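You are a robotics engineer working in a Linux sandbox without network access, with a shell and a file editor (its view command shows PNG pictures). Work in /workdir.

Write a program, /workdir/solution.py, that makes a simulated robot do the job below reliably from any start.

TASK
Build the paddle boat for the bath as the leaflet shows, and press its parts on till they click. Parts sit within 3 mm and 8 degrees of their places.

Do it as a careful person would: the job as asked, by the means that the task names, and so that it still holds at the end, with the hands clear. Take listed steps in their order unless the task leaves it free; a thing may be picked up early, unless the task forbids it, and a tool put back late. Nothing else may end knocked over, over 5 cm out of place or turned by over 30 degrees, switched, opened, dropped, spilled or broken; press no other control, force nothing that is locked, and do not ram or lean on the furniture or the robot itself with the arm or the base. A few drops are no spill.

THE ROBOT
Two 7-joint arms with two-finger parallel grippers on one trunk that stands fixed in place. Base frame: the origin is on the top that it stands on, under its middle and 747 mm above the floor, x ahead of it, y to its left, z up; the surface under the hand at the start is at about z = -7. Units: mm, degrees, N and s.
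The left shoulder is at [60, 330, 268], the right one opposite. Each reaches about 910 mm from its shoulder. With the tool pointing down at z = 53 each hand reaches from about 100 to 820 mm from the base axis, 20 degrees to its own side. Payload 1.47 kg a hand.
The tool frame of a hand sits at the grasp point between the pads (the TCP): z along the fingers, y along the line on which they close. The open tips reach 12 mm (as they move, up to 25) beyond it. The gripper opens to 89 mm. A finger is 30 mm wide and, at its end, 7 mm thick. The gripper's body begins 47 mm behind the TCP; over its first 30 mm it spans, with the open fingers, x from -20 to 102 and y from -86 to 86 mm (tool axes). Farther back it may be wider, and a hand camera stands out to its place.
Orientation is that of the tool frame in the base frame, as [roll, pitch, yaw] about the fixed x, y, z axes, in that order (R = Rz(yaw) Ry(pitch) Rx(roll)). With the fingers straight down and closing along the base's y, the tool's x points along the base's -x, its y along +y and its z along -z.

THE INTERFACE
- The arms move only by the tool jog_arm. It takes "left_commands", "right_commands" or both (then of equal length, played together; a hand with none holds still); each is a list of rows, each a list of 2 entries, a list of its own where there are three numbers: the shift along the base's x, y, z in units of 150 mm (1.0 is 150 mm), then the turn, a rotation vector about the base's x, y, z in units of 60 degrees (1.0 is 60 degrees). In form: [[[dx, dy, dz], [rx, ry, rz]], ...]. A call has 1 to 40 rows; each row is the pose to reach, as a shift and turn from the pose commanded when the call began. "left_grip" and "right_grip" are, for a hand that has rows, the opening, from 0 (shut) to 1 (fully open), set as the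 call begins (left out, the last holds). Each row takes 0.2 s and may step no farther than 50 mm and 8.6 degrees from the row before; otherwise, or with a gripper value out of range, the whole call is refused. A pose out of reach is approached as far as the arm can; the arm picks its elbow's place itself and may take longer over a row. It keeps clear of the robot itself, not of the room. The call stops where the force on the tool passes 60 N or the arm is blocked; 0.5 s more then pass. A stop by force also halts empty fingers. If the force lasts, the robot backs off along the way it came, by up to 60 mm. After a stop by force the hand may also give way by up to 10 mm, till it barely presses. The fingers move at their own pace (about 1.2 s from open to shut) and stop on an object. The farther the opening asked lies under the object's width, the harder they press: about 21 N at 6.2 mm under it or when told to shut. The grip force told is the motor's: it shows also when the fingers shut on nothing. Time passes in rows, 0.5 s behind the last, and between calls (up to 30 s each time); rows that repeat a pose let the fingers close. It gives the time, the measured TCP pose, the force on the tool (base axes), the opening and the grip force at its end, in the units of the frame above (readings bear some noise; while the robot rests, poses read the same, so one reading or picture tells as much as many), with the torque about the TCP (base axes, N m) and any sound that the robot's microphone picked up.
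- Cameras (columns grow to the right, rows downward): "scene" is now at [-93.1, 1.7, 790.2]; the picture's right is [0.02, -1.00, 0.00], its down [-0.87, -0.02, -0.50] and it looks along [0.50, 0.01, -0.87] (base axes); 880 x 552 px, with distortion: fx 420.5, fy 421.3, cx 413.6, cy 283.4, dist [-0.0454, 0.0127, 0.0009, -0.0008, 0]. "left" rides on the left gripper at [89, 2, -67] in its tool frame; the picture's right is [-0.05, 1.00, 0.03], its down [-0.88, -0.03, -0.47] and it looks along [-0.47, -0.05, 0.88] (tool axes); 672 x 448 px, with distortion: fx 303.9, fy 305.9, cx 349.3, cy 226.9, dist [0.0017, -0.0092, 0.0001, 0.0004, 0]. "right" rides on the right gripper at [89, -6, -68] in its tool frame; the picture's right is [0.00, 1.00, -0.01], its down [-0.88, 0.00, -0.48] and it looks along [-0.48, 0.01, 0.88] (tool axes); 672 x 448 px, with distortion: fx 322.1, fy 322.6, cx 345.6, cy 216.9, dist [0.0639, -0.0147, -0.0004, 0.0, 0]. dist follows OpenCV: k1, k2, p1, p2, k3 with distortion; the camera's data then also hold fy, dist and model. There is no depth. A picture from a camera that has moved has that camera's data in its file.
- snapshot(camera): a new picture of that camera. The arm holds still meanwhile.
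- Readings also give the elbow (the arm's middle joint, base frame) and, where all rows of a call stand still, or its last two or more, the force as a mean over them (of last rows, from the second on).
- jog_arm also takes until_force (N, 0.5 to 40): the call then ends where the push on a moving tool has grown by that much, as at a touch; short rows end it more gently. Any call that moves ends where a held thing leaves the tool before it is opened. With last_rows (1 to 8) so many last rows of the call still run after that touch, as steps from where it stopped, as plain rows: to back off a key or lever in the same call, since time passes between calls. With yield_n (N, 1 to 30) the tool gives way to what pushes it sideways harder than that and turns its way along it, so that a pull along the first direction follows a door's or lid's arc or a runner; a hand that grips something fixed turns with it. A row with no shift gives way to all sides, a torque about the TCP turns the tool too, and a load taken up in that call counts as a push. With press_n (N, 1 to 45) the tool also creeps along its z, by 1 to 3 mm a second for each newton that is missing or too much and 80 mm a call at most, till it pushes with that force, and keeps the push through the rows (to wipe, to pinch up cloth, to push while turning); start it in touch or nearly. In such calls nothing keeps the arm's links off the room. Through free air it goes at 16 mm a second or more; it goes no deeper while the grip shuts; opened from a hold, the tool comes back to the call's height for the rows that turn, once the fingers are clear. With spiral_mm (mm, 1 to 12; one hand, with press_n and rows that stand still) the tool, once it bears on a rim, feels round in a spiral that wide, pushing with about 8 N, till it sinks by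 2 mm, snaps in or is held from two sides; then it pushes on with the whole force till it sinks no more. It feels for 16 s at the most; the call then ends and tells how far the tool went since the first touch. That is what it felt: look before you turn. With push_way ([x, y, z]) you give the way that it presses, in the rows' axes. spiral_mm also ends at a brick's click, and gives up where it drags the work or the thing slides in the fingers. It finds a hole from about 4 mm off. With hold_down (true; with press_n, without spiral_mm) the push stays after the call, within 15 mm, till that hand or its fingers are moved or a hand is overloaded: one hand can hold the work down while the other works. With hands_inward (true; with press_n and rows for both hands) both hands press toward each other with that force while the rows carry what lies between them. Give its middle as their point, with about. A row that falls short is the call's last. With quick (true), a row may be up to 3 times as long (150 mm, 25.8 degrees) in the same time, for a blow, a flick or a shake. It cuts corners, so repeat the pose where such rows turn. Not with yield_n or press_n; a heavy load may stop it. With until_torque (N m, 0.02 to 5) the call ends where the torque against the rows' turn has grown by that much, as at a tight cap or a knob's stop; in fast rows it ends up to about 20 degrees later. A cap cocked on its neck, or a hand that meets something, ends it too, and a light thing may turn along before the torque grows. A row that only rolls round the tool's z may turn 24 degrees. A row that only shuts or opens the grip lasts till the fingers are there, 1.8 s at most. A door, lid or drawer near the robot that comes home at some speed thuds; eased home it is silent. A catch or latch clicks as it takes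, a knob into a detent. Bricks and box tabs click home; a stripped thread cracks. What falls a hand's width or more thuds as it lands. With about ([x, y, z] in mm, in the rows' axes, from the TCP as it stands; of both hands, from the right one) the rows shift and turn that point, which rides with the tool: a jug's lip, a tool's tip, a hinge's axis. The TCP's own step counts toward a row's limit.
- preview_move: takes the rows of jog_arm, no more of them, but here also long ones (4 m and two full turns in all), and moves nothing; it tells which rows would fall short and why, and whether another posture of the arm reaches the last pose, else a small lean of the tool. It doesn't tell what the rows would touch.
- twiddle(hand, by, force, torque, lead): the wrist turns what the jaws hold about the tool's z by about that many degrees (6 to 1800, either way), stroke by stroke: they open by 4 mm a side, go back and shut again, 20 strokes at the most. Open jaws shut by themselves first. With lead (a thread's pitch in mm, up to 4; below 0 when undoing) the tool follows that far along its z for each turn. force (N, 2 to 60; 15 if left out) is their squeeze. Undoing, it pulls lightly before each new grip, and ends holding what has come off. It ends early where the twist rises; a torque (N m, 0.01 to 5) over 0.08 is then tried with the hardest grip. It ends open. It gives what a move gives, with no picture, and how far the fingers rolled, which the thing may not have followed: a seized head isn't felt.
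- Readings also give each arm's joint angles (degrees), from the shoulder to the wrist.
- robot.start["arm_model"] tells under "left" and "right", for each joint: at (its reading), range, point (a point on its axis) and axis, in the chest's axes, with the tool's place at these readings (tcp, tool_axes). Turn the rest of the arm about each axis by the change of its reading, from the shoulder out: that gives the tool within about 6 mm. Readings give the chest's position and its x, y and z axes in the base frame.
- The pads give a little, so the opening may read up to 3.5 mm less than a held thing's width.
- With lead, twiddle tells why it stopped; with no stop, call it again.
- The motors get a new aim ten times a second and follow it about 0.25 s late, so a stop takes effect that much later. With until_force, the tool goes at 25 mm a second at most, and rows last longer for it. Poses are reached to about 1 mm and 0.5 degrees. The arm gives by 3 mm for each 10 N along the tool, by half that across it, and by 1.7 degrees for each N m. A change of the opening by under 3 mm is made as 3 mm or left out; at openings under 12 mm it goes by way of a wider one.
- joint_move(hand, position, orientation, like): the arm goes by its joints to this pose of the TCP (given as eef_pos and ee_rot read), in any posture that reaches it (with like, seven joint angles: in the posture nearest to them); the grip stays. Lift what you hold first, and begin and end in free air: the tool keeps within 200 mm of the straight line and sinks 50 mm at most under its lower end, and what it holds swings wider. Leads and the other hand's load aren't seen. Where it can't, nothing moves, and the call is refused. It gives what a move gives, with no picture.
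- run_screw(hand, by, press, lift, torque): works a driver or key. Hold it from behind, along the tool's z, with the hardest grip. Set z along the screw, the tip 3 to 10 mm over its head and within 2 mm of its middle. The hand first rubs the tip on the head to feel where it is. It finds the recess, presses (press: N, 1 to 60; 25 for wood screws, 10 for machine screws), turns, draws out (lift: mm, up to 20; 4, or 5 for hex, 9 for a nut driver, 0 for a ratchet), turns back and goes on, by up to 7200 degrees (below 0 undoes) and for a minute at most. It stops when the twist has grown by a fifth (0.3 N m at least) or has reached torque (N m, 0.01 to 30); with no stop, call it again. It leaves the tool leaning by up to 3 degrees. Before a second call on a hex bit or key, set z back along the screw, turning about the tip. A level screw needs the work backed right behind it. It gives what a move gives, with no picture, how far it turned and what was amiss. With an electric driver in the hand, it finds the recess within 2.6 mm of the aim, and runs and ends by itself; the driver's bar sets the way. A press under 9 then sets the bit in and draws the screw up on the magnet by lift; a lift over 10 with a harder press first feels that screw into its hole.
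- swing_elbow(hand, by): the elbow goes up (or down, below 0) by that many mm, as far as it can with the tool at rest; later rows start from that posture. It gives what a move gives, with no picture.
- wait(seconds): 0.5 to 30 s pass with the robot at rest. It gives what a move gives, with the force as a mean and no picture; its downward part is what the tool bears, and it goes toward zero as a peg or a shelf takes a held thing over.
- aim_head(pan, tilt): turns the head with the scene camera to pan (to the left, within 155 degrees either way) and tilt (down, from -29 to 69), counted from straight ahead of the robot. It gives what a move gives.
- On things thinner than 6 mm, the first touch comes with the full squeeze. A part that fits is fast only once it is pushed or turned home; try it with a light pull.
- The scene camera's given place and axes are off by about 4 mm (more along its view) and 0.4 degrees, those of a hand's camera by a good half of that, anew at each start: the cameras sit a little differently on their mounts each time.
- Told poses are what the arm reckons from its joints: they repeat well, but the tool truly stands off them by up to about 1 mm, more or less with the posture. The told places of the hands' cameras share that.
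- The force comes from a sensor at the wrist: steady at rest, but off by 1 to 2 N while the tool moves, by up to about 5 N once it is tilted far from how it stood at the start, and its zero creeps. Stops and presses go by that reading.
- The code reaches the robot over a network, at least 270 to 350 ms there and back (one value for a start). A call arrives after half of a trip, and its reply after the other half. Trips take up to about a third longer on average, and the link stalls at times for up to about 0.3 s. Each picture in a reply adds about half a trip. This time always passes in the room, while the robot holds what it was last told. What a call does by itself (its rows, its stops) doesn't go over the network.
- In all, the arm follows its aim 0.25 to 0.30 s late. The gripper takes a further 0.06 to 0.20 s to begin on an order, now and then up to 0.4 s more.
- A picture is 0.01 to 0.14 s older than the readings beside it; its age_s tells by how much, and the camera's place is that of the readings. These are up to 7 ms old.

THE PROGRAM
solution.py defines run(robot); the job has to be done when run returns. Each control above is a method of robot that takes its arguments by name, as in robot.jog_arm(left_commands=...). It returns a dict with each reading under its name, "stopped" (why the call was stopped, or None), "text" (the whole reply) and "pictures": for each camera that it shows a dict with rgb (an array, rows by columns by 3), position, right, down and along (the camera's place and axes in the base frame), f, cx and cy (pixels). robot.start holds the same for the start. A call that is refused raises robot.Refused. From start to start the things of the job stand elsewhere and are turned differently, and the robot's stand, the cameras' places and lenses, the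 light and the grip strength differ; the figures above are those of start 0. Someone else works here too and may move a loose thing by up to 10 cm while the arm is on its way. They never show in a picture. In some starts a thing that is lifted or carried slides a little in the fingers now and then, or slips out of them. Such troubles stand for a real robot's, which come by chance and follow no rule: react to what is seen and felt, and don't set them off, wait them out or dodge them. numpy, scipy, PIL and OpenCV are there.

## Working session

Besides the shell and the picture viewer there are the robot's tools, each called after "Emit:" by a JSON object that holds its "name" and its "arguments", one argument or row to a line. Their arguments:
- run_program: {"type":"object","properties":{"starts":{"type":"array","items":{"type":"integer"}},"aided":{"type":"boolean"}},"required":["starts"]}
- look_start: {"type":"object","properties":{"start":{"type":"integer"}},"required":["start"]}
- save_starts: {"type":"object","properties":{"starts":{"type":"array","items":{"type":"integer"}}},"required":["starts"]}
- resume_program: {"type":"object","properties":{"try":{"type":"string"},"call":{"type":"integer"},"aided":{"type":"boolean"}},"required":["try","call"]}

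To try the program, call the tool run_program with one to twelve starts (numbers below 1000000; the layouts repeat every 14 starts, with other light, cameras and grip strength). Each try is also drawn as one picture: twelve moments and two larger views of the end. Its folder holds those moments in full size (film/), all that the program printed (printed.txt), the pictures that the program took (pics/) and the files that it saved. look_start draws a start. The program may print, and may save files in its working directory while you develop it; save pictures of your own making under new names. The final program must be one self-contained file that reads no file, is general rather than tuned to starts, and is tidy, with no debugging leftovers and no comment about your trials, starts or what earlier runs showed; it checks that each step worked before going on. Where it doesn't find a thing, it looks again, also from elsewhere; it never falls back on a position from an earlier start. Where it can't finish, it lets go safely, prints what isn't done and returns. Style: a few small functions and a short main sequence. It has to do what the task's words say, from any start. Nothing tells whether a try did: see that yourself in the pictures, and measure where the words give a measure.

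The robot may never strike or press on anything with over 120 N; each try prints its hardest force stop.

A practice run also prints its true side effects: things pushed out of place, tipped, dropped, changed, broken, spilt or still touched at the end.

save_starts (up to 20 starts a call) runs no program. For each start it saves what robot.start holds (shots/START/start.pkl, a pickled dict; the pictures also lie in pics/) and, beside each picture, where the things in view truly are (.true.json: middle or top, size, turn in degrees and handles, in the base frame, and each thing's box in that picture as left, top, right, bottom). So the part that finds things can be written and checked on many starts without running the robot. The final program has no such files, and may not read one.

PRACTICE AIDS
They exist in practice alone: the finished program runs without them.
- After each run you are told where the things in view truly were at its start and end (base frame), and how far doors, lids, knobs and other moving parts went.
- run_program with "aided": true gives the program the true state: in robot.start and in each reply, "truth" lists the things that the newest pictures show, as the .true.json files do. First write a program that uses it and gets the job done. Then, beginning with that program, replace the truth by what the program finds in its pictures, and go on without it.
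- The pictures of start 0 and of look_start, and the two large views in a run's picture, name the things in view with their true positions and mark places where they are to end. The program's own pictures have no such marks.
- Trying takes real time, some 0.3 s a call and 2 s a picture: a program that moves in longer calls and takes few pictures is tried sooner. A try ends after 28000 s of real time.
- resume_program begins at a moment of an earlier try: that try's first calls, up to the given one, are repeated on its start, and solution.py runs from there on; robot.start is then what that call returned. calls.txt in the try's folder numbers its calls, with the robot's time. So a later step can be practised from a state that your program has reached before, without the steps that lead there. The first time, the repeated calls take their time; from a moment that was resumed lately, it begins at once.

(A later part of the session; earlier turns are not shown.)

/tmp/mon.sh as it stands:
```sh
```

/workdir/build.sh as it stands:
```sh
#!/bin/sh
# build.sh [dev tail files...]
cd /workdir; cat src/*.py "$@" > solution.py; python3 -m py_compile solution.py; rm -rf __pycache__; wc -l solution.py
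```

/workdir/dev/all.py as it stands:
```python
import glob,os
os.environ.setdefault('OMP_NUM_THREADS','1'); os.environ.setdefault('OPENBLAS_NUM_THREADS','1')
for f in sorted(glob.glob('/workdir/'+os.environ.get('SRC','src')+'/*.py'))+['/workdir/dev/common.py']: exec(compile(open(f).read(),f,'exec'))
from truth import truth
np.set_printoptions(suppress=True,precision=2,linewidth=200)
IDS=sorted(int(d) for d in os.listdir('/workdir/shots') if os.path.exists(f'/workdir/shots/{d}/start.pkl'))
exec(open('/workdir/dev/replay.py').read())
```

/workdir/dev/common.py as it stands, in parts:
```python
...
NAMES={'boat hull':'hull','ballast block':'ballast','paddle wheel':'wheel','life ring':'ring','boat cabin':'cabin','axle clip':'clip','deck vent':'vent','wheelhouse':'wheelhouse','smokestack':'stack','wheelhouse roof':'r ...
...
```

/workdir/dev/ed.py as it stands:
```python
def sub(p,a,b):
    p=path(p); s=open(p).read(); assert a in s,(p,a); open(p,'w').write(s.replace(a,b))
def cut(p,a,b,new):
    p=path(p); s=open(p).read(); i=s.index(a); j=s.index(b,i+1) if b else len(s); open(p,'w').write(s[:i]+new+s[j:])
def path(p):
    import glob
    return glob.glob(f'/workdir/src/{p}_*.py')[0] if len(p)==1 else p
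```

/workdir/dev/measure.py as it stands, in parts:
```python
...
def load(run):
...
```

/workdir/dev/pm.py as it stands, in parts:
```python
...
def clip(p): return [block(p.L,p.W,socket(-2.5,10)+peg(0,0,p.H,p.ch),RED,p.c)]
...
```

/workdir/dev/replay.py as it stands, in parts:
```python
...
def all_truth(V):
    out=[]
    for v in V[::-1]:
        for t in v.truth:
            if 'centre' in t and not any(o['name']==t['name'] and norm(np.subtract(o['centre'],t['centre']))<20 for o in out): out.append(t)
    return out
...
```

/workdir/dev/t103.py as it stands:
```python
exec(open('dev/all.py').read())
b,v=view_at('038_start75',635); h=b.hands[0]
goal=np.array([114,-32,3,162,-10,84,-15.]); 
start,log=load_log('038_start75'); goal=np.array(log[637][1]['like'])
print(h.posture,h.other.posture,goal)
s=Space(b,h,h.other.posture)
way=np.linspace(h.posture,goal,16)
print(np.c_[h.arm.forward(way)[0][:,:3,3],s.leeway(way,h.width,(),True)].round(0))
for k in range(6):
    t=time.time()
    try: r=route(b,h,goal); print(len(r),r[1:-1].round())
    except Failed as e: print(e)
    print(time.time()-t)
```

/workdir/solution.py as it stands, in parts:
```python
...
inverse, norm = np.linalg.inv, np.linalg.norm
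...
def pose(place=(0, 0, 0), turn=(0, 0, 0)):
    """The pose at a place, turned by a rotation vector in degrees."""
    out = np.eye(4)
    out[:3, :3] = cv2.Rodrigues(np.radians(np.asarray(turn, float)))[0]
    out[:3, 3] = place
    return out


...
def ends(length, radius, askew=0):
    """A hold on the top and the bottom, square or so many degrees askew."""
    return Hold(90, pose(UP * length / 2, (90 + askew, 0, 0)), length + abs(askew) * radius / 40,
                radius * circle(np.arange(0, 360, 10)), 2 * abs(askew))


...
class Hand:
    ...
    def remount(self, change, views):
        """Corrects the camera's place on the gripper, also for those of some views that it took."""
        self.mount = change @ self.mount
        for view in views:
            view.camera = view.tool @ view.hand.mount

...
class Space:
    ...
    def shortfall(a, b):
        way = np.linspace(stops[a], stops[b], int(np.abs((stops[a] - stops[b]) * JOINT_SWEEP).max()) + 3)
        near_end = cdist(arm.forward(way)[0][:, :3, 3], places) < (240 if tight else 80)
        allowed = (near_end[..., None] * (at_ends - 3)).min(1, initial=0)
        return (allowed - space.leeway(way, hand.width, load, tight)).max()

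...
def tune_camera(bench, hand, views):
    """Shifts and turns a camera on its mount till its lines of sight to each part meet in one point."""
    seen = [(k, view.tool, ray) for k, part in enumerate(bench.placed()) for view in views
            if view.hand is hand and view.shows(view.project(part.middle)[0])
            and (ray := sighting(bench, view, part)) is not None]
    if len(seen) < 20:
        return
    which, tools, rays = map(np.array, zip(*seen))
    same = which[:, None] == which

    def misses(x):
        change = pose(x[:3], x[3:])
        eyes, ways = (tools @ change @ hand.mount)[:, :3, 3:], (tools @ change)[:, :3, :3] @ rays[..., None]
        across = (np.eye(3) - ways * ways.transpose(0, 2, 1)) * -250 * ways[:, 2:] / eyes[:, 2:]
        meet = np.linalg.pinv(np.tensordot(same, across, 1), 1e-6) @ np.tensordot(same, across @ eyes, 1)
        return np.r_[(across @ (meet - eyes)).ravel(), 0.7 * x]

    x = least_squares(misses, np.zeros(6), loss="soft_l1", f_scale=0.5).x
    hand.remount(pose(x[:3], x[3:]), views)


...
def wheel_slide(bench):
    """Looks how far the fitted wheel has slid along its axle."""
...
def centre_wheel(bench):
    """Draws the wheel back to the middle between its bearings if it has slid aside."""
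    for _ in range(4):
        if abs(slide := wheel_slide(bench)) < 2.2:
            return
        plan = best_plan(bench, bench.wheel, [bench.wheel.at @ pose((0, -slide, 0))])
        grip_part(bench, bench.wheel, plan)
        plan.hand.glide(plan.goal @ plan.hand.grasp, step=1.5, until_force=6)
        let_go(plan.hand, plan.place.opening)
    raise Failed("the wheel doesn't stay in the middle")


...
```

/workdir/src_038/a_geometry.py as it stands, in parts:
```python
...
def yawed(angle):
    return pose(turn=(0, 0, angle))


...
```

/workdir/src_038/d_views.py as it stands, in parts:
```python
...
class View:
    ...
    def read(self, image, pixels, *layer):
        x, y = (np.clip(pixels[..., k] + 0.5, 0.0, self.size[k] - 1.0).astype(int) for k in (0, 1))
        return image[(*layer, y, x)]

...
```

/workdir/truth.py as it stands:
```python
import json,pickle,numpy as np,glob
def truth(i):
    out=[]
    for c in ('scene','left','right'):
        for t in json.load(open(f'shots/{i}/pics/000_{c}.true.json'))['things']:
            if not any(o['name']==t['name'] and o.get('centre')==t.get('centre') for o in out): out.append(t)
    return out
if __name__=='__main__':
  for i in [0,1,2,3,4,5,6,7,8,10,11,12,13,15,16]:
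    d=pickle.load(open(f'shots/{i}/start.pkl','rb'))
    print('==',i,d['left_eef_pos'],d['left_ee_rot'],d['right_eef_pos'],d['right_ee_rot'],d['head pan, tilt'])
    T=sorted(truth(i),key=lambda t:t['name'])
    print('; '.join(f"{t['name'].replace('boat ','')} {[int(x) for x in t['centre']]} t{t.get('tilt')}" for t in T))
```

View /workdir/runs/038_start71/film.png

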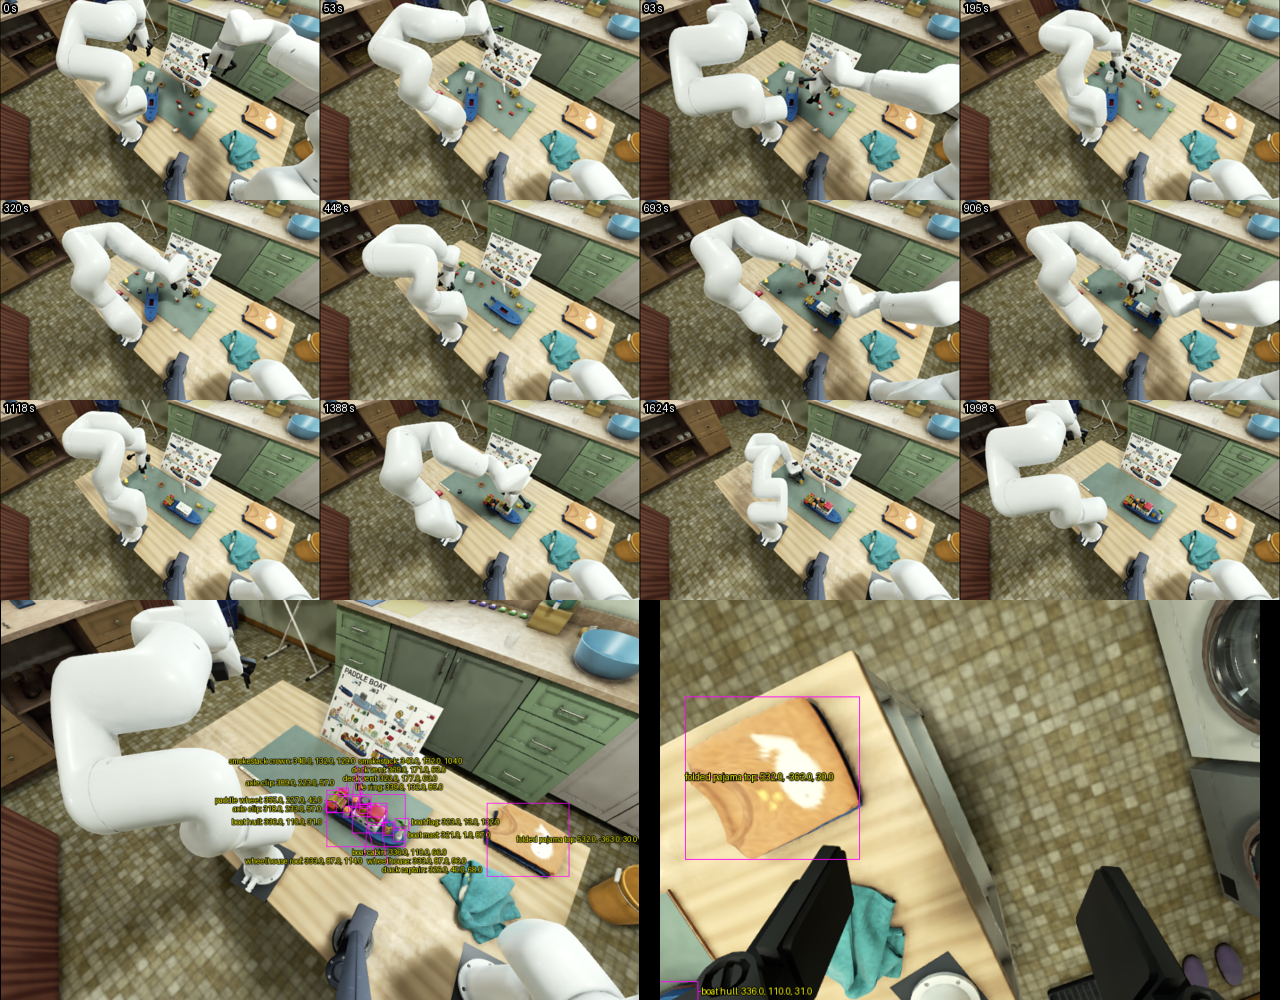

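```bash
cd /workdir && cat > dev/t105.py <<'E'
exec(open('dev/all.py').read())
import re
for run in sys.argv[1:]:
    if not os.path.exists(f'{run}/film.png') or not os.path.exists(f'{run}/log.pkl'): continue
    start,log=pickle.load(open(f'{run}/log.pkl','rb'))
    T=all_truth([types.SimpleNamespace(truth=r.get('truth',[])) for n,a,r in log if n=='snapshot'][-2:])
    get=lambda n:[t for t in T if NAMES.get(t['name'])==n]
    if len(get('clip'))<2 or not get('wheel') or not get('hull'): continue
    h=get('hull')[0]; mid=np.mean([t['centre'] for t in get('clip')],0)
    e=(get('wheel')[0]['centre']-mid)@yawed(h['yaw'])[:3,:3]
    print(run,e[1].round(1),re.findall(r'WHEEL (\S+)',open(f'{run}/trace.txt').read()), len(re.findall('snap',open(f'{run}/trace.txt').read())))
E
python3 dev/t105.py runs/03[2378]_*
```

```text
runs/032_start47 1.0 ['0.3', '1.0', '1.2', '0.9'] 12
runs/032_start53 -1.4 ['0.1', '0.2', '0.1'] 13
runs/032_start54 0.5 ['-0.8', '-0.4', '2.5', '0.6'] 13
runs/032_start57 0.7 ['0.3', '-0.2', '0.6'] 12
runs/032_start59 0.5 ['0.3', '-0.3', '0.9'] 12
runs/032_start62 -1.0 ['-0.1', '-0.0', '-1.1'] 12
runs/032_start69 -0.1 ['-0.6', '-0.4', '0.3'] 12
runs/032_start98 -255.2 [] 0
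runs/033_start58 -0.8 ['0.3', '-0.1'] 9
runs/033_start61 -0.1 ['-0.1', '-0.1', '0.0'] 13
runs/033_start63 -0.5 ['-0.3', '-0.3'] 4
runs/033_start64 -1.4 ['-0.6', '-0.6', '-1.3'] 13
runs/033_start67 -0.2 ['-0.5', '-1.2', '-0.1'] 12
runs/033_start68 -2.5 ['-0.9', '-1.6'] 5
runs/033_start83 -1.0 ['-0.8', '-0.3', '-0.5'] 13
runs/037_start126 -0.7 ['-0.2', '-0.1', '-0.6'] 13
runs/037_start66 0.1 ['0.8', '0.8', '-1.2'] 12
runs/038_start71 1.6 ['0.4', '-4.3', '-0.7', '-1.3', '1.5'] 12
runs/038_start72 -1.2 ['-0.3', '-0.7', '-0.9'] 13
runs/038_start73 0.5 ['-0.1', '-1.4', '3.2', '-0.1'] 12
runs/038_start74 0.0 ['-0.1', '-0.4', '-0.1'] 12
runs/038_start75 -0.5 ['0.1', '-0.2', '-0.1'] 12
runs/038_start76 -0.5 ['-0.7', '-0.6', '-2.5', '-0.3'] 12
runs/038_start77 -1.0 ['0.8', '0.5', '0.5', '-0.6'] 12
runs/038_start78 -1.4 ['-0.3', '-0.2', '-2.1'] 12
runs/038_start80 -0.6 ['0.5', '0.4', '-1.1'] 12
runs/038_start81 -0.4 ['-0.8', '-0.1', '-0.4'] 12
runs/038_start82 0.5 ['0.2', '0.4', '0.5'] 12
runs/038_start97 -1.5 ['-0.3', '-0.3', '-1.6'] 12
```

```bash
cd /workdir && python3 - <<'E'
exec(open('dev/ed.py').read())
sub('l','wheel_slide(bench)) < 2.2','wheel_slide(bench)) < 2')
E
./build.sh && python3 - <<'E'
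import ast,re,collections
s=open('solution.py').read(); t=ast.parse(s)
loads=collections.Counter()
for n in ast.walk(t):
    if isinstance(n,ast.Name) and isinstance(n.ctx,ast.Load): loads[n.id]+=1
    if isinstance(n,ast.Attribute) and isinstance(n.ctx,ast.Load): loads[n.attr]+=1
for n in ast.walk(t):
    if isinstance(n,(ast.FunctionDef,ast.ClassDef)) and not loads[n.name] and n.name not in('run','__init__'): print('def',n.name)
    if isinstance(n,ast.Name) and isinstance(n.ctx,ast.Store) and not loads[n.id] and n.id!='_': print('name',n.id,n.lineno)
    if isinstance(n,ast.Attribute) and isinstance(n.ctx,ast.Store) and not loads[n.attr]: print('attr',n.attr,n.lineno)
    if isinstance(n,ast.alias) and not loads[n.asname or n.name]: print('import',n.name)
    if isinstance(n,ast.FunctionDef):
        used={x.id for x in ast.walk(n) if isinstance(x,ast.Name) and isinstance(x.ctx,ast.Load)}
        for a in n.args.args:
            if a.arg not in used: print('arg',n.name,a.arg)
        for x in ast.walk(n):
            if isinstance(x,ast.Name) and isinstance(x.ctx,ast.Store) and x.id not in used and x.id!='_': print('local',n.name,x.id)
print([l for l in s.split('\n') if len(l)>120 or l!=l.rstrip()])
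print(re.findall(r'.*(?:truth|open\(|pickle|print\(|start \d|trial).*',s))
print(sorted(((n.end_lineno-n.lineno,n.name) for n in ast.walk(t) if isinstance(n,ast.FunctionDef)))[-6:])
E
sed -n '/^class View/,/def project/p' solution.py; sed -n '/def picture/,/^# ----/p' solution.py; sed -n '/^def route/,/^def travel/p' solution.py
```

```text
2008 solution.py
[]
['        print(f"Stopped: {failure}. Not fitted:", ", ".join(p.name for p in bench.parts[1:] if not p.mounted))']
[(19, 'settle'), (21, 'classify'), (24, 'hand_over'), (26, 'slide_on'), (36, 'route'), (37, 'fit')]
class View:
    """An undistorted picture with its camera's pose and the things that may hide others in it.

    The maps that are made from a picture are large, so they are kept only for the few views in use.
    """

    def __init__(self, picture):
        self.matrix = np.array([[picture["f"], 0, picture["cx"]],
                                [0, picture.get("fy", picture["f"]), picture["cy"]], [0, 0, 1.0]])
        self.size = np.array(picture["rgb"].shape[1::-1])
        maps = cv2.initUndistortRectifyMap(self.matrix, np.array(picture.get("dist", [0.0] * 5), float),
                                           None, self.matrix, tuple(self.size), cv2.CV_32F)
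        self.rgb = cv2.remap(np.ascontiguousarray(picture["rgb"]), *maps, cv2.INTER_CUBIC,
                             borderMode=cv2.BORDER_REPLICATE)
        self.camera = pose(picture["position"])
        axes = np.c_[picture["right"], picture["down"], picture["along"]]
        self.camera[:3, :3] = Rotation.from_matrix(axes).as_matrix()
        self.open, self.fingers, self.robot = np.ones(self.rgb.shape[:2], bool), [], []
        self.hand = self.tool = None

    @property
    def eye(self):
        return self.camera[:3, 3]

    @property
    def colours(self):
        return classify(self, tuple(self.hand.tint))

    @property
    @functools.lru_cache(5)
    def lab(self):
        return cv2.GaussianBlur(cv2.cvtColor(np.float32(self.rgb) / 255, cv2.COLOR_RGB2Lab), (0, 0), 0.6)

    @property
    @functools.lru_cache(5)
    def edges(self):
        """For eight directions, how clear an edge there is at or next to each pixel."""
        across, down = (cv2.Sobel(self.lab, -1, *order, scale=1 / 8) for order in ((1, 0), (0, 1)))
        xx, xy, yy = (np.einsum("ijk,ijk->ij", *pair) for pair in ((across, across), (across, down), (down, down)))
        slopes = (c * c * xx + 2 * c * s * xy + s * s * yy for c, s in np.float32(circle(np.arange(8) * 22.5)))
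        return np.array([cv2.dilate(np.uint8(255 * slope / (4 * (xx + yy) - 3 * slope + 12)), np.ones((3, 3)))
                         for slope in slopes])

    def project(self, points):
    def picture(self):
        view = View(self.robot.snapshot(camera=self.name)["pictures"][self.name])
        view.hand, view.tool = self, view.camera @ inverse(self.told_mount)
        own, other = (hand_boxes(hand.width, hand.width) + [[-1], [1]] for hand in (self, self.other))
        balls = np.r_[self.arm.balls(self.posture, 0)[0, :9], self.other.arm.balls(self.other.posture, 0)[0, :-7]]
        view.fingers = apply(view.tool, box_corners(own[:3]))
        view.robot = [*view.fingers, *apply(self.other.tool, box_corners(other)),
                      *(ball[:3] + ball[3] * unit(grid(*[[-1, 0, 1]] * 3)) for ball in balls)]
        view.camera = view.tool @ self.mount
        view.cover(view.robot)
        return view

    def remount(self, change, views):
        """Corrects the camera's place on the gripper, also for those of some views that it took."""
        self.mount = change @ self.mount
        for view in views:
            view.camera = view.tool @ view.hand.mount

    def calibrate(self, views):
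        """Learns where the camera really sits from the open fingers, which stay sharp in a blend of views."""
        blend = copy.copy(views[0])
        blend.camera, blend.rgb = self.told_mount, np.mean([view.rgb for view in views], 0, np.float32)
        blend.cover([grid([-18, 18], [-70, 70], [-42, -24])])
        fits = [fit([blend], OPEN_FINGERS, pose(shift), (4, 4, 4, 0, 0, 0, 0), spans=(12, 8, 5, 3, 2, 2),
                    silhouette=True) for shift in grid([-3, 3], [-4, 0, 4], [-3, 3])]
        at, share = max(fits, key=lambda pair: pair[1])
        if share > 0.5:
            self.remount(inverse(at) @ self.told_mount @ inverse(self.mount), views)


# ---------------------------------------------------------------- what stands where
def route(bench, hand, goal, tight=False):
    """Postures that lead to a goal, each in a straight line of the joints from the last and clear of all.

    Near either end, the way may be as narrow as it is at that end. A tight way takes more detours and less room.
    """
    arm, space = hand.arm, Space(bench, hand, hand.other.posture)
    load = apply(inverse(hand.grasp), hand.held.shape.skin) if hand.held else ()
    swivel = (goal - hand.posture) * np.eye(7)[0]
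    ends = np.array([hand.posture, goal, (hand.posture + goal) / 2, hand.posture + swivel, goal - swivel])
    raised = [arm.solve(pose(UP * z) @ arm.forward(ends)[0], ends)[0] for z in (40, 110, 210, 320)]
    folded = np.where([1, 0, 0, 0, 0, 0, 1], ends, PARKED)
    scattered = ends[:3] + bench.random.uniform(-12, 12, (200 * tight, 3, 7)) / JOINT_SWEEP
    stops = np.r_[ends, np.clip(np.concatenate([*raised, folded, *scattered]), arm.low, arm.high)]
    at_ends, places = space.leeway(ends[:2], hand.width, load, tight), arm.forward(ends[:2])[0][:, :3, 3]

    def shortfall(way):
        near_end = cdist(arm.forward(way)[0][:, :3, 3], places) < (240 if tight else 80)
        allowed = (near_end[..., None] * (at_ends - 3)).min(1, initial=0)
        return (allowed - space.leeway(way, hand.width, load, tight)).max(1)

    stops = stops[shortfall(stops) < 9][:50]
    lengths, checked = cdist(stops * JOINT_SWEEP, stops * JOINT_SWEEP) + 25, set()
    while (before := dijkstra(lengths, indices=0, return_predecessors=True)[1])[1] >= 0:
        path = [1]
        while path[0]:
            path.insert(0, before[path[0]])
        legs = set(itertools.pairwise(path)) - checked
        if not legs:
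            return stops[path]
        checked |= legs
        for a, b in legs:
            count = int(np.abs((stops[a] - stops[b]) * JOINT_SWEEP).max()) + 3
            short = shortfall(np.linspace(stops[a], stops[b], count)).max()
            lengths[a, b] = (lengths[a, b] + 1000 * (short > 0)) * (short < 9)
    if tight:
        raise Failed(f"no free way for the {hand.name} arm")
    return route(bench, hand, goal, True)


def travel(bench, hand, goal):
```

```bash
cd /workdir && python3 - <<'E'
exec(open('dev/ed.py').read())
sub('i','stops = np.r_[ends, np.clip(','detours = np.r_[ends[2:], np.clip(')
sub('i','stops = stops[shortfall(stops) < 9][:50]','stops = np.r_[ends[:2], detours[shortfall(detours) < 9][:48]]')
sub('g','def remount(self, change, views):','def remount(self, mount, views):')
sub('g','self.mount = change @ self.mount','self.mount = mount')
sub('g','inverse(at) @ self.told_mount @ inverse(self.mount), views','inverse(at) @ self.told_mount, views')
sub('j','hand.remount(pose(x[:3], x[3:]), views)','hand.remount(pose(x[:3], x[3:]) @ hand.mount, views)')
E
python3 dev/t103.py | tail -n 6; ./build.sh; cp -r src src_039; cp solution.py /workdir/dev/final_039.py; md5sum solution.py; nohup sh /tmp/mon.sh > /tmp/mon.txt 2>&1 &
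```

```text
4 [[ 94. -44. -16. 171. -17.  69. -29.]
 [108. -39.   5. 176.  -1.  63.  -1.]]
1.6003236770629883
4 [[ 88. -54.  17. 172.  29.  72.  60.]
 [118. -36.  -0. 157. -10.  93. -15.]]
1.9197795391082764
2008 solution.py
7adda4c75735935867480dc45860d11d  solution.py
```

Emit:
{"name": "run_program", "arguments": {
  "starts": [23,37,140,99,100,101,102,103,104,105,109,111]
}}

```text
start 23: the simulator could not run this start; take another

start 37: the simulator could not run this start; take another

start 140: the simulator could not run this start; take another

start 99: the program ran to its end; ended at 1727 s after 858 calls; force stops 0; side effects: none; picture: runs/039_start99/film.png
truly, at the start (base frame, mm): boat hull middle [283.0, 321.0, 31.0], turned -153.0 degrees; ballast block middle [239.0, 519.0, 16.0], turned -85.0 degrees; paddle wheel middle [506.0, 96.0, 35.0], turned 64.0 degrees; life ring middle [476.0, 353.0, 12.0], turned 19.0 degrees; boat cabin middle [499.0, 465.0, 27.0], turned -165.0 degrees; axle clip middle [396.0, 168.0, 14.0], turned -100.0 degrees; axle clip middle [353.0, 55.0, 14.0], turned -97.0 degrees; deck vent middle [356.0, 139.0, 17.0], turned 47.0 degrees; deck vent middle [205.0, 101.0, 14.0], turned -161.0 degrees; wheelhouse middle [596.0, 610.0, 20.0], turned 169.0 degrees; smokestack middle [373.0, 608.0, 19.0], turned -139.0 degrees; wheelhouse roof middle [259.0, 593.0, 7.0], turned -14.0 degrees; smokestack crown middle [341.0, 462.0, 14.0], turned -66.0 degrees; duck captain middle [430.0, 27.0, 19.0], turned -94.0 degrees; boat mast middle [528.0, 183.0, 15.0], turned -149.0 degrees; boat flag middle [440.0, -55.0, 14.0], turned 104.0 degrees
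truly, at the end (base frame, mm): boat hull middle [327.0, 112.0, 31.0], turned -108.0 degrees; paddle wheel middle [363.0, 226.0, 42.0], turned 72.0 degrees; life ring middle [333.0, 134.0, 85.0], turned -24.0 degrees; boat cabin middle [327.0, 112.0, 66.0], turned -107.0 degrees; axle clip middle [329.0, 236.0, 57.0], turned -108.0 degrees; axle clip middle [397.0, 215.0, 57.0], turned -105.0 degrees; deck vent middle [325.0, 181.0, 63.0], turned 106.0 degrees; deck vent middle [369.0, 167.0, 63.0], turned 46.0 degrees; wheelhouse middle [320.0, 90.0, 96.0], turned 72.0 degrees; smokestack middle [334.0, 133.0, 104.0], turned 28.0 degrees; wheelhouse roof middle [320.0, 90.0, 114.0], turned 73.0 degrees; smokestack crown middle [334.0, 133.0, 129.0], turned -110.0 degrees; duck captain middle [306.0, 45.0, 68.0], turned -109.0 degrees; boat mast middle [294.0, 8.0, 87.0], turned 48.0 degrees; boat flag middle [298.0, 19.0, 132.0], turned -109.0 degrees; folded pajama top middle [532.0, -363.0, 30.0], turned -12.0 degrees

start 100: the program ran to its end; ended at 1723 s after 839 calls; force stops 0; side effects: none; picture: runs/039_start100/film.png
truly, at the start (base frame, mm): boat hull middle [530.0, -60.0, 27.0], turned 1.0 degrees; ballast block middle [467.0, 23.0, 20.0], turned 111.0 degrees; paddle wheel middle [756.0, -44.0, 31.0], turned -1.0 degrees; life ring middle [362.0, -120.0, 11.0], turned -79.0 degrees; boat cabin middle [330.0, 20.0, 24.0], turned -59.0 degrees; axle clip middle [835.0, -64.0, 12.0], turned -88.0 degrees; axle clip middle [716.0, -128.0, 12.0], turned 166.0 degrees; deck vent middle [661.0, 105.0, 15.0], turned 103.0 degrees; deck vent middle [818.0, 85.0, 15.0], turned -48.0 degrees; wheelhouse middle [219.0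, 101.0, 20.0], turned 48.0 degrees; smokestack middle [257.0, 0.0, 16.0], turned 128.0 degrees; wheelhouse roof middle [247.0, -124.0, 12.0], turned 174.0 degrees; smokestack crown middle [404.0, -142.0, 12.0], turned -6.0 degrees; duck captain middle [543.0, -235.0, 10.0], turned -128.0 degrees; boat mast middle [600.0, 11.0, 13.0], turned 122.0 degrees; boat flag middle [685.0, 36.0, 12.0], turned -76.0 degrees
truly, at the end (base frame, mm): boat hull middle [490.0, -40.0, 27.0], turned 104.0 degrees; paddle wheel middle [516.0, -142.0, 37.0], turned 104.0 degrees; life ring middle [495.0, -59.0, 75.0], turned -145.0 degrees; boat cabin middle [490.0, -40.0, 58.0], turned 104.0 degrees; axle clip middle [546.0, -134.0, 50.0], turned 104.0 degrees; axle clip middle [485.0, -150.0, 50.0], turned 104.0 degrees; deck vent middle [524.0, -91.0, 55.0], turned -160.0 degrees; deck vent middle [484.0, -101.0, 55.0], turned -98.0 degrees; wheelhouse middle [485.0, -20.0, 84.0], turned 104.0 degrees; smokestack middle [495.0, -59.0, 91.0], turned -71.0 degrees; wheelhouse roof middle [485.0, -20.0, 100.0], turned 104.0 degrees; smokestack crown middle [495.0, -59.0, 114.0], turned -60.0 degrees; duck captain middle [475.0, 20.0, 60.0], turned 104.0 degrees; boat mast middle [466.0, 53.0, 76.0], turned 97.0 degrees; boat flag middle [469.0, 43.0, 116.0], turned 104.0 degrees; boat leaflet middle [523.0, 306.0, 128.0], turned -1.0 degrees

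start 101: the program ran to its end; ended at 2068 s after 997 calls; force stops 0; side effects: none; picture: runs/039_start101/film.png
truly, at the start (base frame, mm): boat hull middle [271.0, 365.0, 23.0], turned -99.0 degrees; ballast block middle [191.0, 428.0, 16.0], turned 170.0 degrees; paddle wheel middle [377.0, 138.0, 28.0], turned 170.0 degrees; life ring middle [479.0, 574.0, 7.0], turned 74.0 degrees; boat cabin middle [446.0, 416.0, 20.0], turned 107.0 degrees; axle clip middle [214.0, 161.0, 8.0], turned -121.0 degrees; axle clip middle [269.0, -3.0, 2.0], turned 122.0 degrees; deck vent middle [334.0, 198.0, 11.0], turned -21.0 degrees; deck vent middle [231.0, 92.0, 11.0], turned -105.0 degrees; wheelhouse middle [350.0, 689.0, 17.0], turned -179.0 degrees; smokestack middle [240.0, 776.0, 6.0], turned -13.0 degrees; wheelhouse roof middle [484.0, 668.0, 8.0], turned -21.0 degrees; smokestack crown middle [379.0, 574.0, 8.0], turned 71.0 degrees; duck captain middle [319.0, 292.0, 12.0], turned -136.0 degrees; boat mast middle [402.0, 8.0, 6.0], turned -101.0 degrees; boat flag middle [434.0, 204.0, 9.0], turned -165.0 degrees
truly, at the end (base frame, mm): boat hull middle [372.0, 209.0, 23.0], turned -89.0 degrees; paddle wheel middle [368.0, 318.0, 34.0], turned 91.0 degrees; life ring middle [371.0, 229.0, 73.0], turned -55.0 degrees; boat cabin middle [372.0, 209.0, 55.0], turned -89.0 degrees; axle clip middle [403.0, 319.0, 47.0], turned -89.0 degrees; axle clip middle [338.0, 318.0, 47.0], turned -88.0 degrees; deck vent middle [392.0, 269.0, 53.0], turned 54.0 degrees; deck vent middle [349.0, 268.0, 53.0], turned -1.0 degrees; wheelhouse middle [372.0, 188.0, 83.0], turned 90.0 degrees; smokestack middle [371.0, 230.0, 90.0], turned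 -30.0 degrees; wheelhouse roof middle [372.0, 188.0, 99.0], turned -89.0 degrees; smokestack crown middle [371.0, 230.0, 113.0], turned 131.0 degrees; duck captain middle [373.0, 145.0, 57.0], turned -89.0 degrees; boat mast middle [373.0, 109.0, 75.0], turned 18.0 degrees; boat flag middle [373.0, 120.0, 116.0], turned -90.0 degrees; bath boat board middle [329.0, 367.0, -2.0], turned -92.0 degrees

start 102: the program ran to its end; ended at 1787 s after 914 calls; force stops 0; side effects: none; picture: runs/039_start102/film.png
truly, at the start (base frame, mm): boat hull middle [468.0, 46.0, 23.0], turned 16.0 degrees; ballast block middle [328.0, -59.0, 15.0], turned 34.0 degrees; paddle wheel middle [670.0, 40.0, 28.0], turned -15.0 degrees; life ring middle [117.0, 160.0, 5.0], turned 43.0 degrees; boat cabin middle [220.0, 93.0, 20.0], turned 77.0 degrees; axle clip middle [680.0, 250.0, 7.0], turned -140.0 degrees; axle clip middle [525.0, 252.0, 7.0], turned -133.0 degrees; deck vent middle [407.0, 129.0, 10.0], turned -36.0 degrees; deck vent middle [624.0, 251.0, 10.0], turned 16.0 degrees; wheelhouse middle [70.0, -131.0, 9.0], turned -160.0 degrees; smokestack middle [158.0, 12.0, 11.0], turned -172.0 degrees; wheelhouse roof middle [336.0, 192.0, 6.0], turned 1.0 degrees; smokestack crown middle [329.0, 102.0, 7.0], turned 31.0 degrees; duck captain middle [722.0, 248.0, 11.0], turned -7.0 degrees; boat mast middle [610.0, 160.0, 8.0], turned -120.0 degrees; boat flag middle [379.0, 262.0, 7.0], turned 4.0 degrees
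truly, at the end (base frame, mm): boat hull middle [446.0, 48.0, 23.0], turned 87.0 degrees; paddle wheel middle [441.0, -69.0, 34.0], turned 87.0 degrees; life ring middle [446.0, 27.0, 76.0], turned 148.0 degrees; boat cabin middle [446.0, 48.0, 57.0], turned 88.0 degrees; axle clip middle [407.0, -67.0, 48.0], turned -92.0 degrees; axle clip middle [476.0, -70.0, 48.0], turned -92.0 degrees; deck vent middle [467.0, -16.0, 54.0], turned -47.0 degrees; deck vent middle [421.0, -14.0, 54.0], turned -117.0 degrees; wheelhouse middle [447.0, 71.0, 87.0], turned -92.0 degrees; smokestack middle [446.0, 27.0, 94.0], turned 110.0 degrees; wheelhouse roof middle [447.0, 71.0, 104.0], turned 88.0 degrees; smokestack crown middle [446.0, 27.0, 120.0], turned 56.0 degrees; duck captain middle [450.0, 117.0, 60.0], turned 87.0 degrees; boat mast middle [451.0, 155.0, 78.0], turned -68.0 degrees; boat flag middle [450.0, 144.0, 122.0], turned 86.0 degrees; boat leaflet middle [373.0, 390.0, 124.0], turned 14.0 degrees

start 103: the program ran to its end; ended at 1958 s after 953 calls; force stops 0; side effects: none; picture: runs/039_start103/film.png
truly, at the start (base frame, mm): boat hull middle [263.0, 388.0, 28.0], turned 75.0 degrees; ballast block middle [505.0, 452.0, 21.0], turned -43.0 degrees; paddle wheel middle [253.0, 157.0, 33.0], turned -1.0 degrees; life ring middle [158.0, 560.0, 4.0], turned -171.0 degrees; boat cabin middle [419.0, 440.0, 25.0], turned -82.0 degrees; axle clip middle [366.0, 30.0, 12.0], turned 38.0 degrees; axle clip middle [183.0, 70.0, 12.0], turned 101.0 degrees; deck vent middle [90.0, 199.0, 9.0], turned 166.0 degrees; deck vent middle [402.0, 313.0, 15.0], turned -60.0 degrees; wheelhouse middle [233.0, 771.0, 14.0], turned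 -64.0 degrees; smokestack middle [407.0, 662.0, 17.0], turned -50.0 degrees; wheelhouse roof middle [476.0, 602.0, 12.0], turned 150.0 degrees; smokestack crown middle [268.0, 572.0, 12.0], turned 55.0 degrees; duck captain middle [434.0, 135.0, 17.0], turned 33.0 degrees; boat mast middle [331.0, 169.0, 13.0], turned 44.0 degrees; boat flag middle [196.0, 367.0, 13.0], turned -110.0 degrees
truly, at the end (base frame, mm): boat hull middle [380.0, 107.0, 28.0], turned 72.0 degrees; paddle wheel middle [342.0, -1.0, 40.0], turned 72.0 degrees; life ring middle [372.0, 86.0, 81.0], turned 82.0 degrees; boat cabin middle [380.0, 107.0, 62.0], turned 72.0 degrees; axle clip middle [310.0, 9.0, 54.0], turned -109.0 degrees; axle clip middle [376.0, -13.0, 54.0], turned 72.0 degrees; deck vent middle [381.0, 41.0, 59.0], turned 134.0 degrees; deck vent middle [338.0, 55.0, 59.0], turned -83.0 degrees; wheelhouse middle [387.0, 129.0, 91.0], turned -109.0 degrees; smokestack middle [373.0, 87.0, 99.0], turned -34.0 degrees; wheelhouse roof middle [387.0, 129.0, 109.0], turned 71.0 degrees; smokestack crown middle [373.0, 87.0, 124.0], turned -152.0 degrees; duck captain middle [401.0, 172.0, 65.0], turned 74.0 degrees; boat mast middle [413.0, 208.0, 83.0], turned -116.0 degrees; boat flag middle [409.0, 197.0, 126.0], turned 71.0 degrees; bath boat board middle [358.0, 350.0, 1.0], turned -94.0 degrees

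start 104: the program ran to its end; ended at 1928 s after 935 calls; force stops 0; side effects: none; picture: runs/039_start104/film.png
truly, at the start (base frame, mm): boat hull middle [536.0, -153.0, 26.0], turned -9.0 degrees; ballast block middle [297.0, -147.0, 18.0], turned 113.0 degrees; paddle wheel middle [663.0, -104.0, 30.0], turned -115.0 degrees; life ring middle [433.0, 27.0, 9.0], turned 49.0 degrees; boat cabin middle [400.0, -282.0, 16.0], turned -59.0 degrees; axle clip middle [769.0, -117.0, 10.0], turned 59.0 degrees; axle clip middle [862.0, -69.0, 10.0], turned -76.0 degrees; deck vent middle [512.0, -71.0, 13.0], turned -103.0 degrees; deck vent middle [822.0, -80.0, 13.0], turned 21.0 degrees; wheelhouse middle [178.0, -240.0, 12.0], turned 23.0 degrees; smokestack middle [118.0, -136.0, 8.0], turned 33.0 degrees; wheelhouse roof middle [189.0, -6.0, 6.0], turned 121.0 degrees; smokestack crown middle [382.0, -31.0, 10.0], turned -1.0 degrees; duck captain middle [609.0, -1.0, 14.0], turned -77.0 degrees; boat mast middle [555.0, -226.0, 11.0], turned 142.0 degrees; boat flag middle [745.0, -207.0, 11.0], turned 178.0 degrees
truly, at the end (base frame, mm): boat hull middle [360.0, -66.0, 26.0], turned -70.0 degrees; paddle wheel middle [323.0, 38.0, 36.0], turned -70.0 degrees; life ring middle [354.0, -47.0, 76.0], turned -73.0 degrees; boat cabin middle [360.0, -66.0, 58.0], turned -69.0 degrees; axle clip middle [352.0, 49.0, 50.0], turned -72.0 degrees; axle clip middle [290.0, 26.0, 50.0], turned -70.0 degrees; deck vent middle [359.0, -2.0, 55.0], turned 33.0 degrees; deck vent middle [319.0, -17.0, 55.0], turned 29.0 degrees; wheelhouse middle [368.0, -86.0, 86.0], turned -69.0 degrees; smokestack middle [353.0, -47.0, 93.0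], turned -130.0 degrees; wheelhouse roof middle [368.0, -86.0, 103.0], turned 111.0 degrees; smokestack crown middle [353.0, -47.0, 117.0], turned -39.0 degrees; duck captain middle [383.0, -127.0, 60.0], turned -74.0 degrees; boat mast middle [396.0, -161.0, 78.0], turned 96.0 degrees; boat flag middle [392.0, -151.0, 120.0], turned -70.0 degrees

start 105: the program ran to its end; ended at 1783 s after 856 calls; force stops 0; side effects: none; picture: runs/039_start105/film.png
truly, at the start (base frame, mm): boat hull middle [251.0, 374.0, 25.0], turned -92.0 degrees; ballast block middle [391.0, 516.0, 18.0], turned 41.0 degrees; paddle wheel middle [328.0, 183.0, 29.0], turned 16.0 degrees; life ring middle [351.0, 450.0, 9.0], turned -46.0 degrees; boat cabin middle [196.0, 612.0, 22.0], turned -85.0 degrees; axle clip middle [176.0, 124.0, 8.0], turned 149.0 degrees; axle clip middle [190.0, 281.0, 10.0], turned 69.0 degrees; deck vent middle [175.0, 70.0, 9.0], turned 130.0 degrees; deck vent middle [377.0, 236.0, 13.0], turned 170.0 degrees; wheelhouse middle [474.0, 682.0, 18.0], turned 57.0 degrees; smokestack middle [301.0, 747.0, 8.0], turned 152.0 degrees; wheelhouse roof middle [195.0, 791.0, 3.0], turned -54.0 degrees; smokestack crown middle [125.0, 478.0, 3.0], turned 106.0 degrees; duck captain middle [391.0, 377.0, 14.0], turned 151.0 degrees; boat mast middle [186.0, 212.0, 11.0], turned 99.0 degrees; boat flag middle [428.0, 257.0, 10.0], turned 105.0 degrees
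truly, at the end (base frame, mm): boat hull middle [323.0, 142.0, 25.0], turned 88.0 degrees; paddle wheel middle [321.0, 34.0, 36.0], turned 88.0 degrees; life ring middle [322.0, 122.0, 75.0], turned -157.0 degrees; boat cabin middle [323.0, 142.0, 57.0], turned 88.0 degrees; axle clip middle [351.0, 32.0, 49.0], turned 88.0 degrees; axle clip middle [287.0, 35.0, 49.0], turned -92.0 degrees; deck vent middle [299.0, 84.0, 54.0], turned 40.0 degrees; deck vent middle [342.0, 82.0, 54.0], turned 11.0 degrees; wheelhouse middle [324.0, 163.0, 84.0], turned -92.0 degrees; smokestack middle [322.0, 122.0, 92.0], turned -46.0 degrees; wheelhouse roof middle [324.0, 163.0, 101.0], turned 88.0 degrees; smokestack crown middle [322.0, 122.0, 115.0], turned 12.0 degrees; duck captain middle [325.0, 206.0, 59.0], turned 89.0 degrees; boat mast middle [326.0, 242.0, 77.0], turned -1.0 degrees; boat flag middle [326.0, 231.0, 117.0], turned 88.0 degrees; bath boat board middle [342.0, 377.0, -1.0], turned -89.0 degrees

start 109: the program ran to its end; ended at 2021 s after 977 calls; force stops 0; side effects: none; picture: runs/039_start109/film.png
truly, at the start (base frame, mm): boat hull middle [247.0, 390.0, 30.0], turned -87.0 degrees; ballast block middle [182.0, 616.0, 22.0], turned 131.0 degrees; paddle wheel middle [327.0, 207.0, 34.0], turned -85.0 degrees; life ring middle [158.0, 441.0, 12.0], turned 64.0 degrees; boat cabin middle [345.0, 596.0, 27.0], turned -142.0 degrees; axle clip middle [166.0, 343.0, 14.0], turned 53.0 degrees; axle clip middle [167.0, 219.0, 14.0], turned 33.0 degrees; deck vent middle [420.0, 140.0, 17.0], turned -18.0 degrees; deck vent middle [483.0, 216.0, 16.0], turned 28.0 degrees; wheelhouse middle [282.0, 705.0, 23.0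], turned 56.0 degrees; smokestack middle [360.0, 727.0, 18.0], turned 89.0 degrees; wheelhouse roof middle [125.0, 670.0, 11.0], turned 19.0 degrees; smokestack crown middle [450.0, 433.0, 14.0], turned -17.0 degrees; duck captain middle [333.0, 370.0, 18.0], turned 12.0 degrees; boat mast middle [425.0, 93.0, 15.0], turned -26.0 degrees; boat flag middle [384.0, 333.0, 14.0], turned 115.0 degrees
truly, at the end (base frame, mm): boat hull middle [307.0, 153.0, 30.0], turned 60.0 degrees; paddle wheel middle [250.0, 53.0, 41.0], turned -119.0 degrees; life ring middle [297.0, 134.0, 82.0], turned 93.0 degrees; boat cabin middle [307.0, 153.0, 64.0], turned 60.0 degrees; axle clip middle [220.0, 70.0, 55.0], turned -120.0 degrees; axle clip middle [280.0, 36.0, 55.0], turned 60.0 degrees; deck vent middle [257.0, 110.0, 61.0], turned -138.0 degrees; deck vent middle [296.0, 87.0, 61.0], turned -99.0 degrees; wheelhouse middle [318.0, 173.0, 93.0], turned -120.0 degrees; smokestack middle [297.0, 134.0, 100.0], turned -122.0 degrees; wheelhouse roof middle [318.0, 173.0, 110.0], turned 61.0 degrees; smokestack crown middle [297.0, 134.0, 125.0], turned 128.0 degrees; duck captain middle [341.0, 212.0, 66.0], turned 62.0 degrees; boat mast middle [360.0, 245.0, 84.0], turned 138.0 degrees; boat flag middle [354.0, 235.0, 128.0], turned 60.0 degrees; boat leaflet middle [592.0, 410.0, 138.0], turned -87.0 degrees

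start 111: the program ran to its end; ended at 2212 s after 1102 calls; force stops 0; side effects: none; picture: runs/039_start111/film.png
truly, at the start (base frame, mm): boat hull middle [238.0, 361.0, 24.0], turned -75.0 degrees; ballast block middle [82.0, 588.0, 9.0], turned 13.0 degrees; paddle wheel middle [195.0, 103.0, 29.0], turned -127.0 degrees; life ring middle [441.0, 480.0, 5.0], turned 162.0 degrees; boat cabin middle [210.0, 567.0, 21.0], turned 118.0 degrees; axle clip middle [136.0, 399.0, 0.0], turned -83.0 degrees; axle clip middle [299.0, 80.0, 7.0], turned 159.0 degrees; deck vent middle [325.0, 418.0, 10.0], turned 40.0 degrees; deck vent middle [446.0, 258.0, 10.0], turned -138.0 degrees; wheelhouse middle [122.0, 704.0, 10.0], turned -44.0 degrees; smokestack middle [395.0, 625.0, 12.0], turned 180.0 degrees; wheelhouse roof middle [320.0, 689.0, 7.0], turned 75.0 degrees; smokestack crown middle [158.0, 452.0, 7.0], turned -69.0 degrees; duck captain middle [417.0, 160.0, 12.0], turned -86.0 degrees; boat mast middle [409.0, 18.0, 5.0], turned -74.0 degrees; boat flag middle [418.0, 353.0, 8.0], turned 150.0 degrees
truly, at the end (base frame, mm): boat hull middle [283.0, 132.0, 24.0], turned 89.0 degrees; paddle wheel middle [282.0, 11.0, 36.0], turned 89.0 degrees; life ring middle [282.0, 109.0, 79.0], turned -94.0 degrees; boat cabin middle [283.0, 132.0, 59.0], turned 90.0 degrees; axle clip middle [318.0, 11.0, 50.0], turned -92.0 degrees; axle clip middle [245.0, 11.0, 50.0], turned 89.0 degrees; deck vent middle [258.0, 66.0, 56.0], turned -120.0 degrees; deck vent middle [306.0, 66.0, 56.0], turned 84.0 degrees; wheelhouse middle [283.0, 155.0, 90.0], turned 90.0 degrees; smokestack middle [283.0, 109.0, 98.0], turned -12.0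 degrees; wheelhouse roof middle [283.0, 155.0, 108.0], turned -91.0 degrees; smokestack crown middle [283.0, 109.0, 124.0], turned -160.0 degrees; duck captain middle [283.0, 203.0, 62.0], turned 90.0 degrees; boat mast middle [284.0, 243.0, 81.0], turned -48.0 degrees; boat flag middle [284.0, 231.0, 126.0], turned 91.0 degrees; boat leaflet middle [590.0, 370.0, 119.0], turned -86.0 degrees
```

```bash
cd /workdir && md5sum solution.py && wc -l solution.py && pkill -f mon.sh; ls runs | grep 039; for s in 23 37 140; do echo == $s; ls -la runs/039_start$s 2>/dev/null; done; tail -5 /tmp/mon.txt; free -m; nproc
```

```text
7adda4c75735935867480dc45860d11d  solution.py
2008 solution.py
039_start100
039_start101
039_start102
039_start103
039_start104
039_start105
039_start109
039_start111
039_start99
== 23
== 37
== 140
20:52:46 1335 2649 0.31 0.89 1.80 2/150 24592
20:53:46 1090 2893 0.17 0.74 1.69 2/146 24598
20:54:46 962 3022 0.28 0.67 1.60 3/141 24616
20:55:46 616 3368 0.25 0.59 1.51 2/135 24646
20:56:46 397 3587 0.12 0.49 1.42 2/128 24652
               total        used        free      shared  buff/cache   available
Mem:            3984         390        3463          13         391        3594
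Swap:              0           0           0
2
```

```bash
cd /workdir && ls runs/039_start101 | head -20; ls runs/039_start101/film | head -20; cat runs/039_start101/printed.txt | head
```

```text
calls.txt
film
film.png
pics
printed.txt
solution.py
00_0s.png
01_61s.png
02_100s.png
03_214s.png
04_332s.png
05_508s.png
06_699s.png
07_1015s.png
08_1187s.png
09_1461s.png
10_1708s.png
11_2068s.png
```

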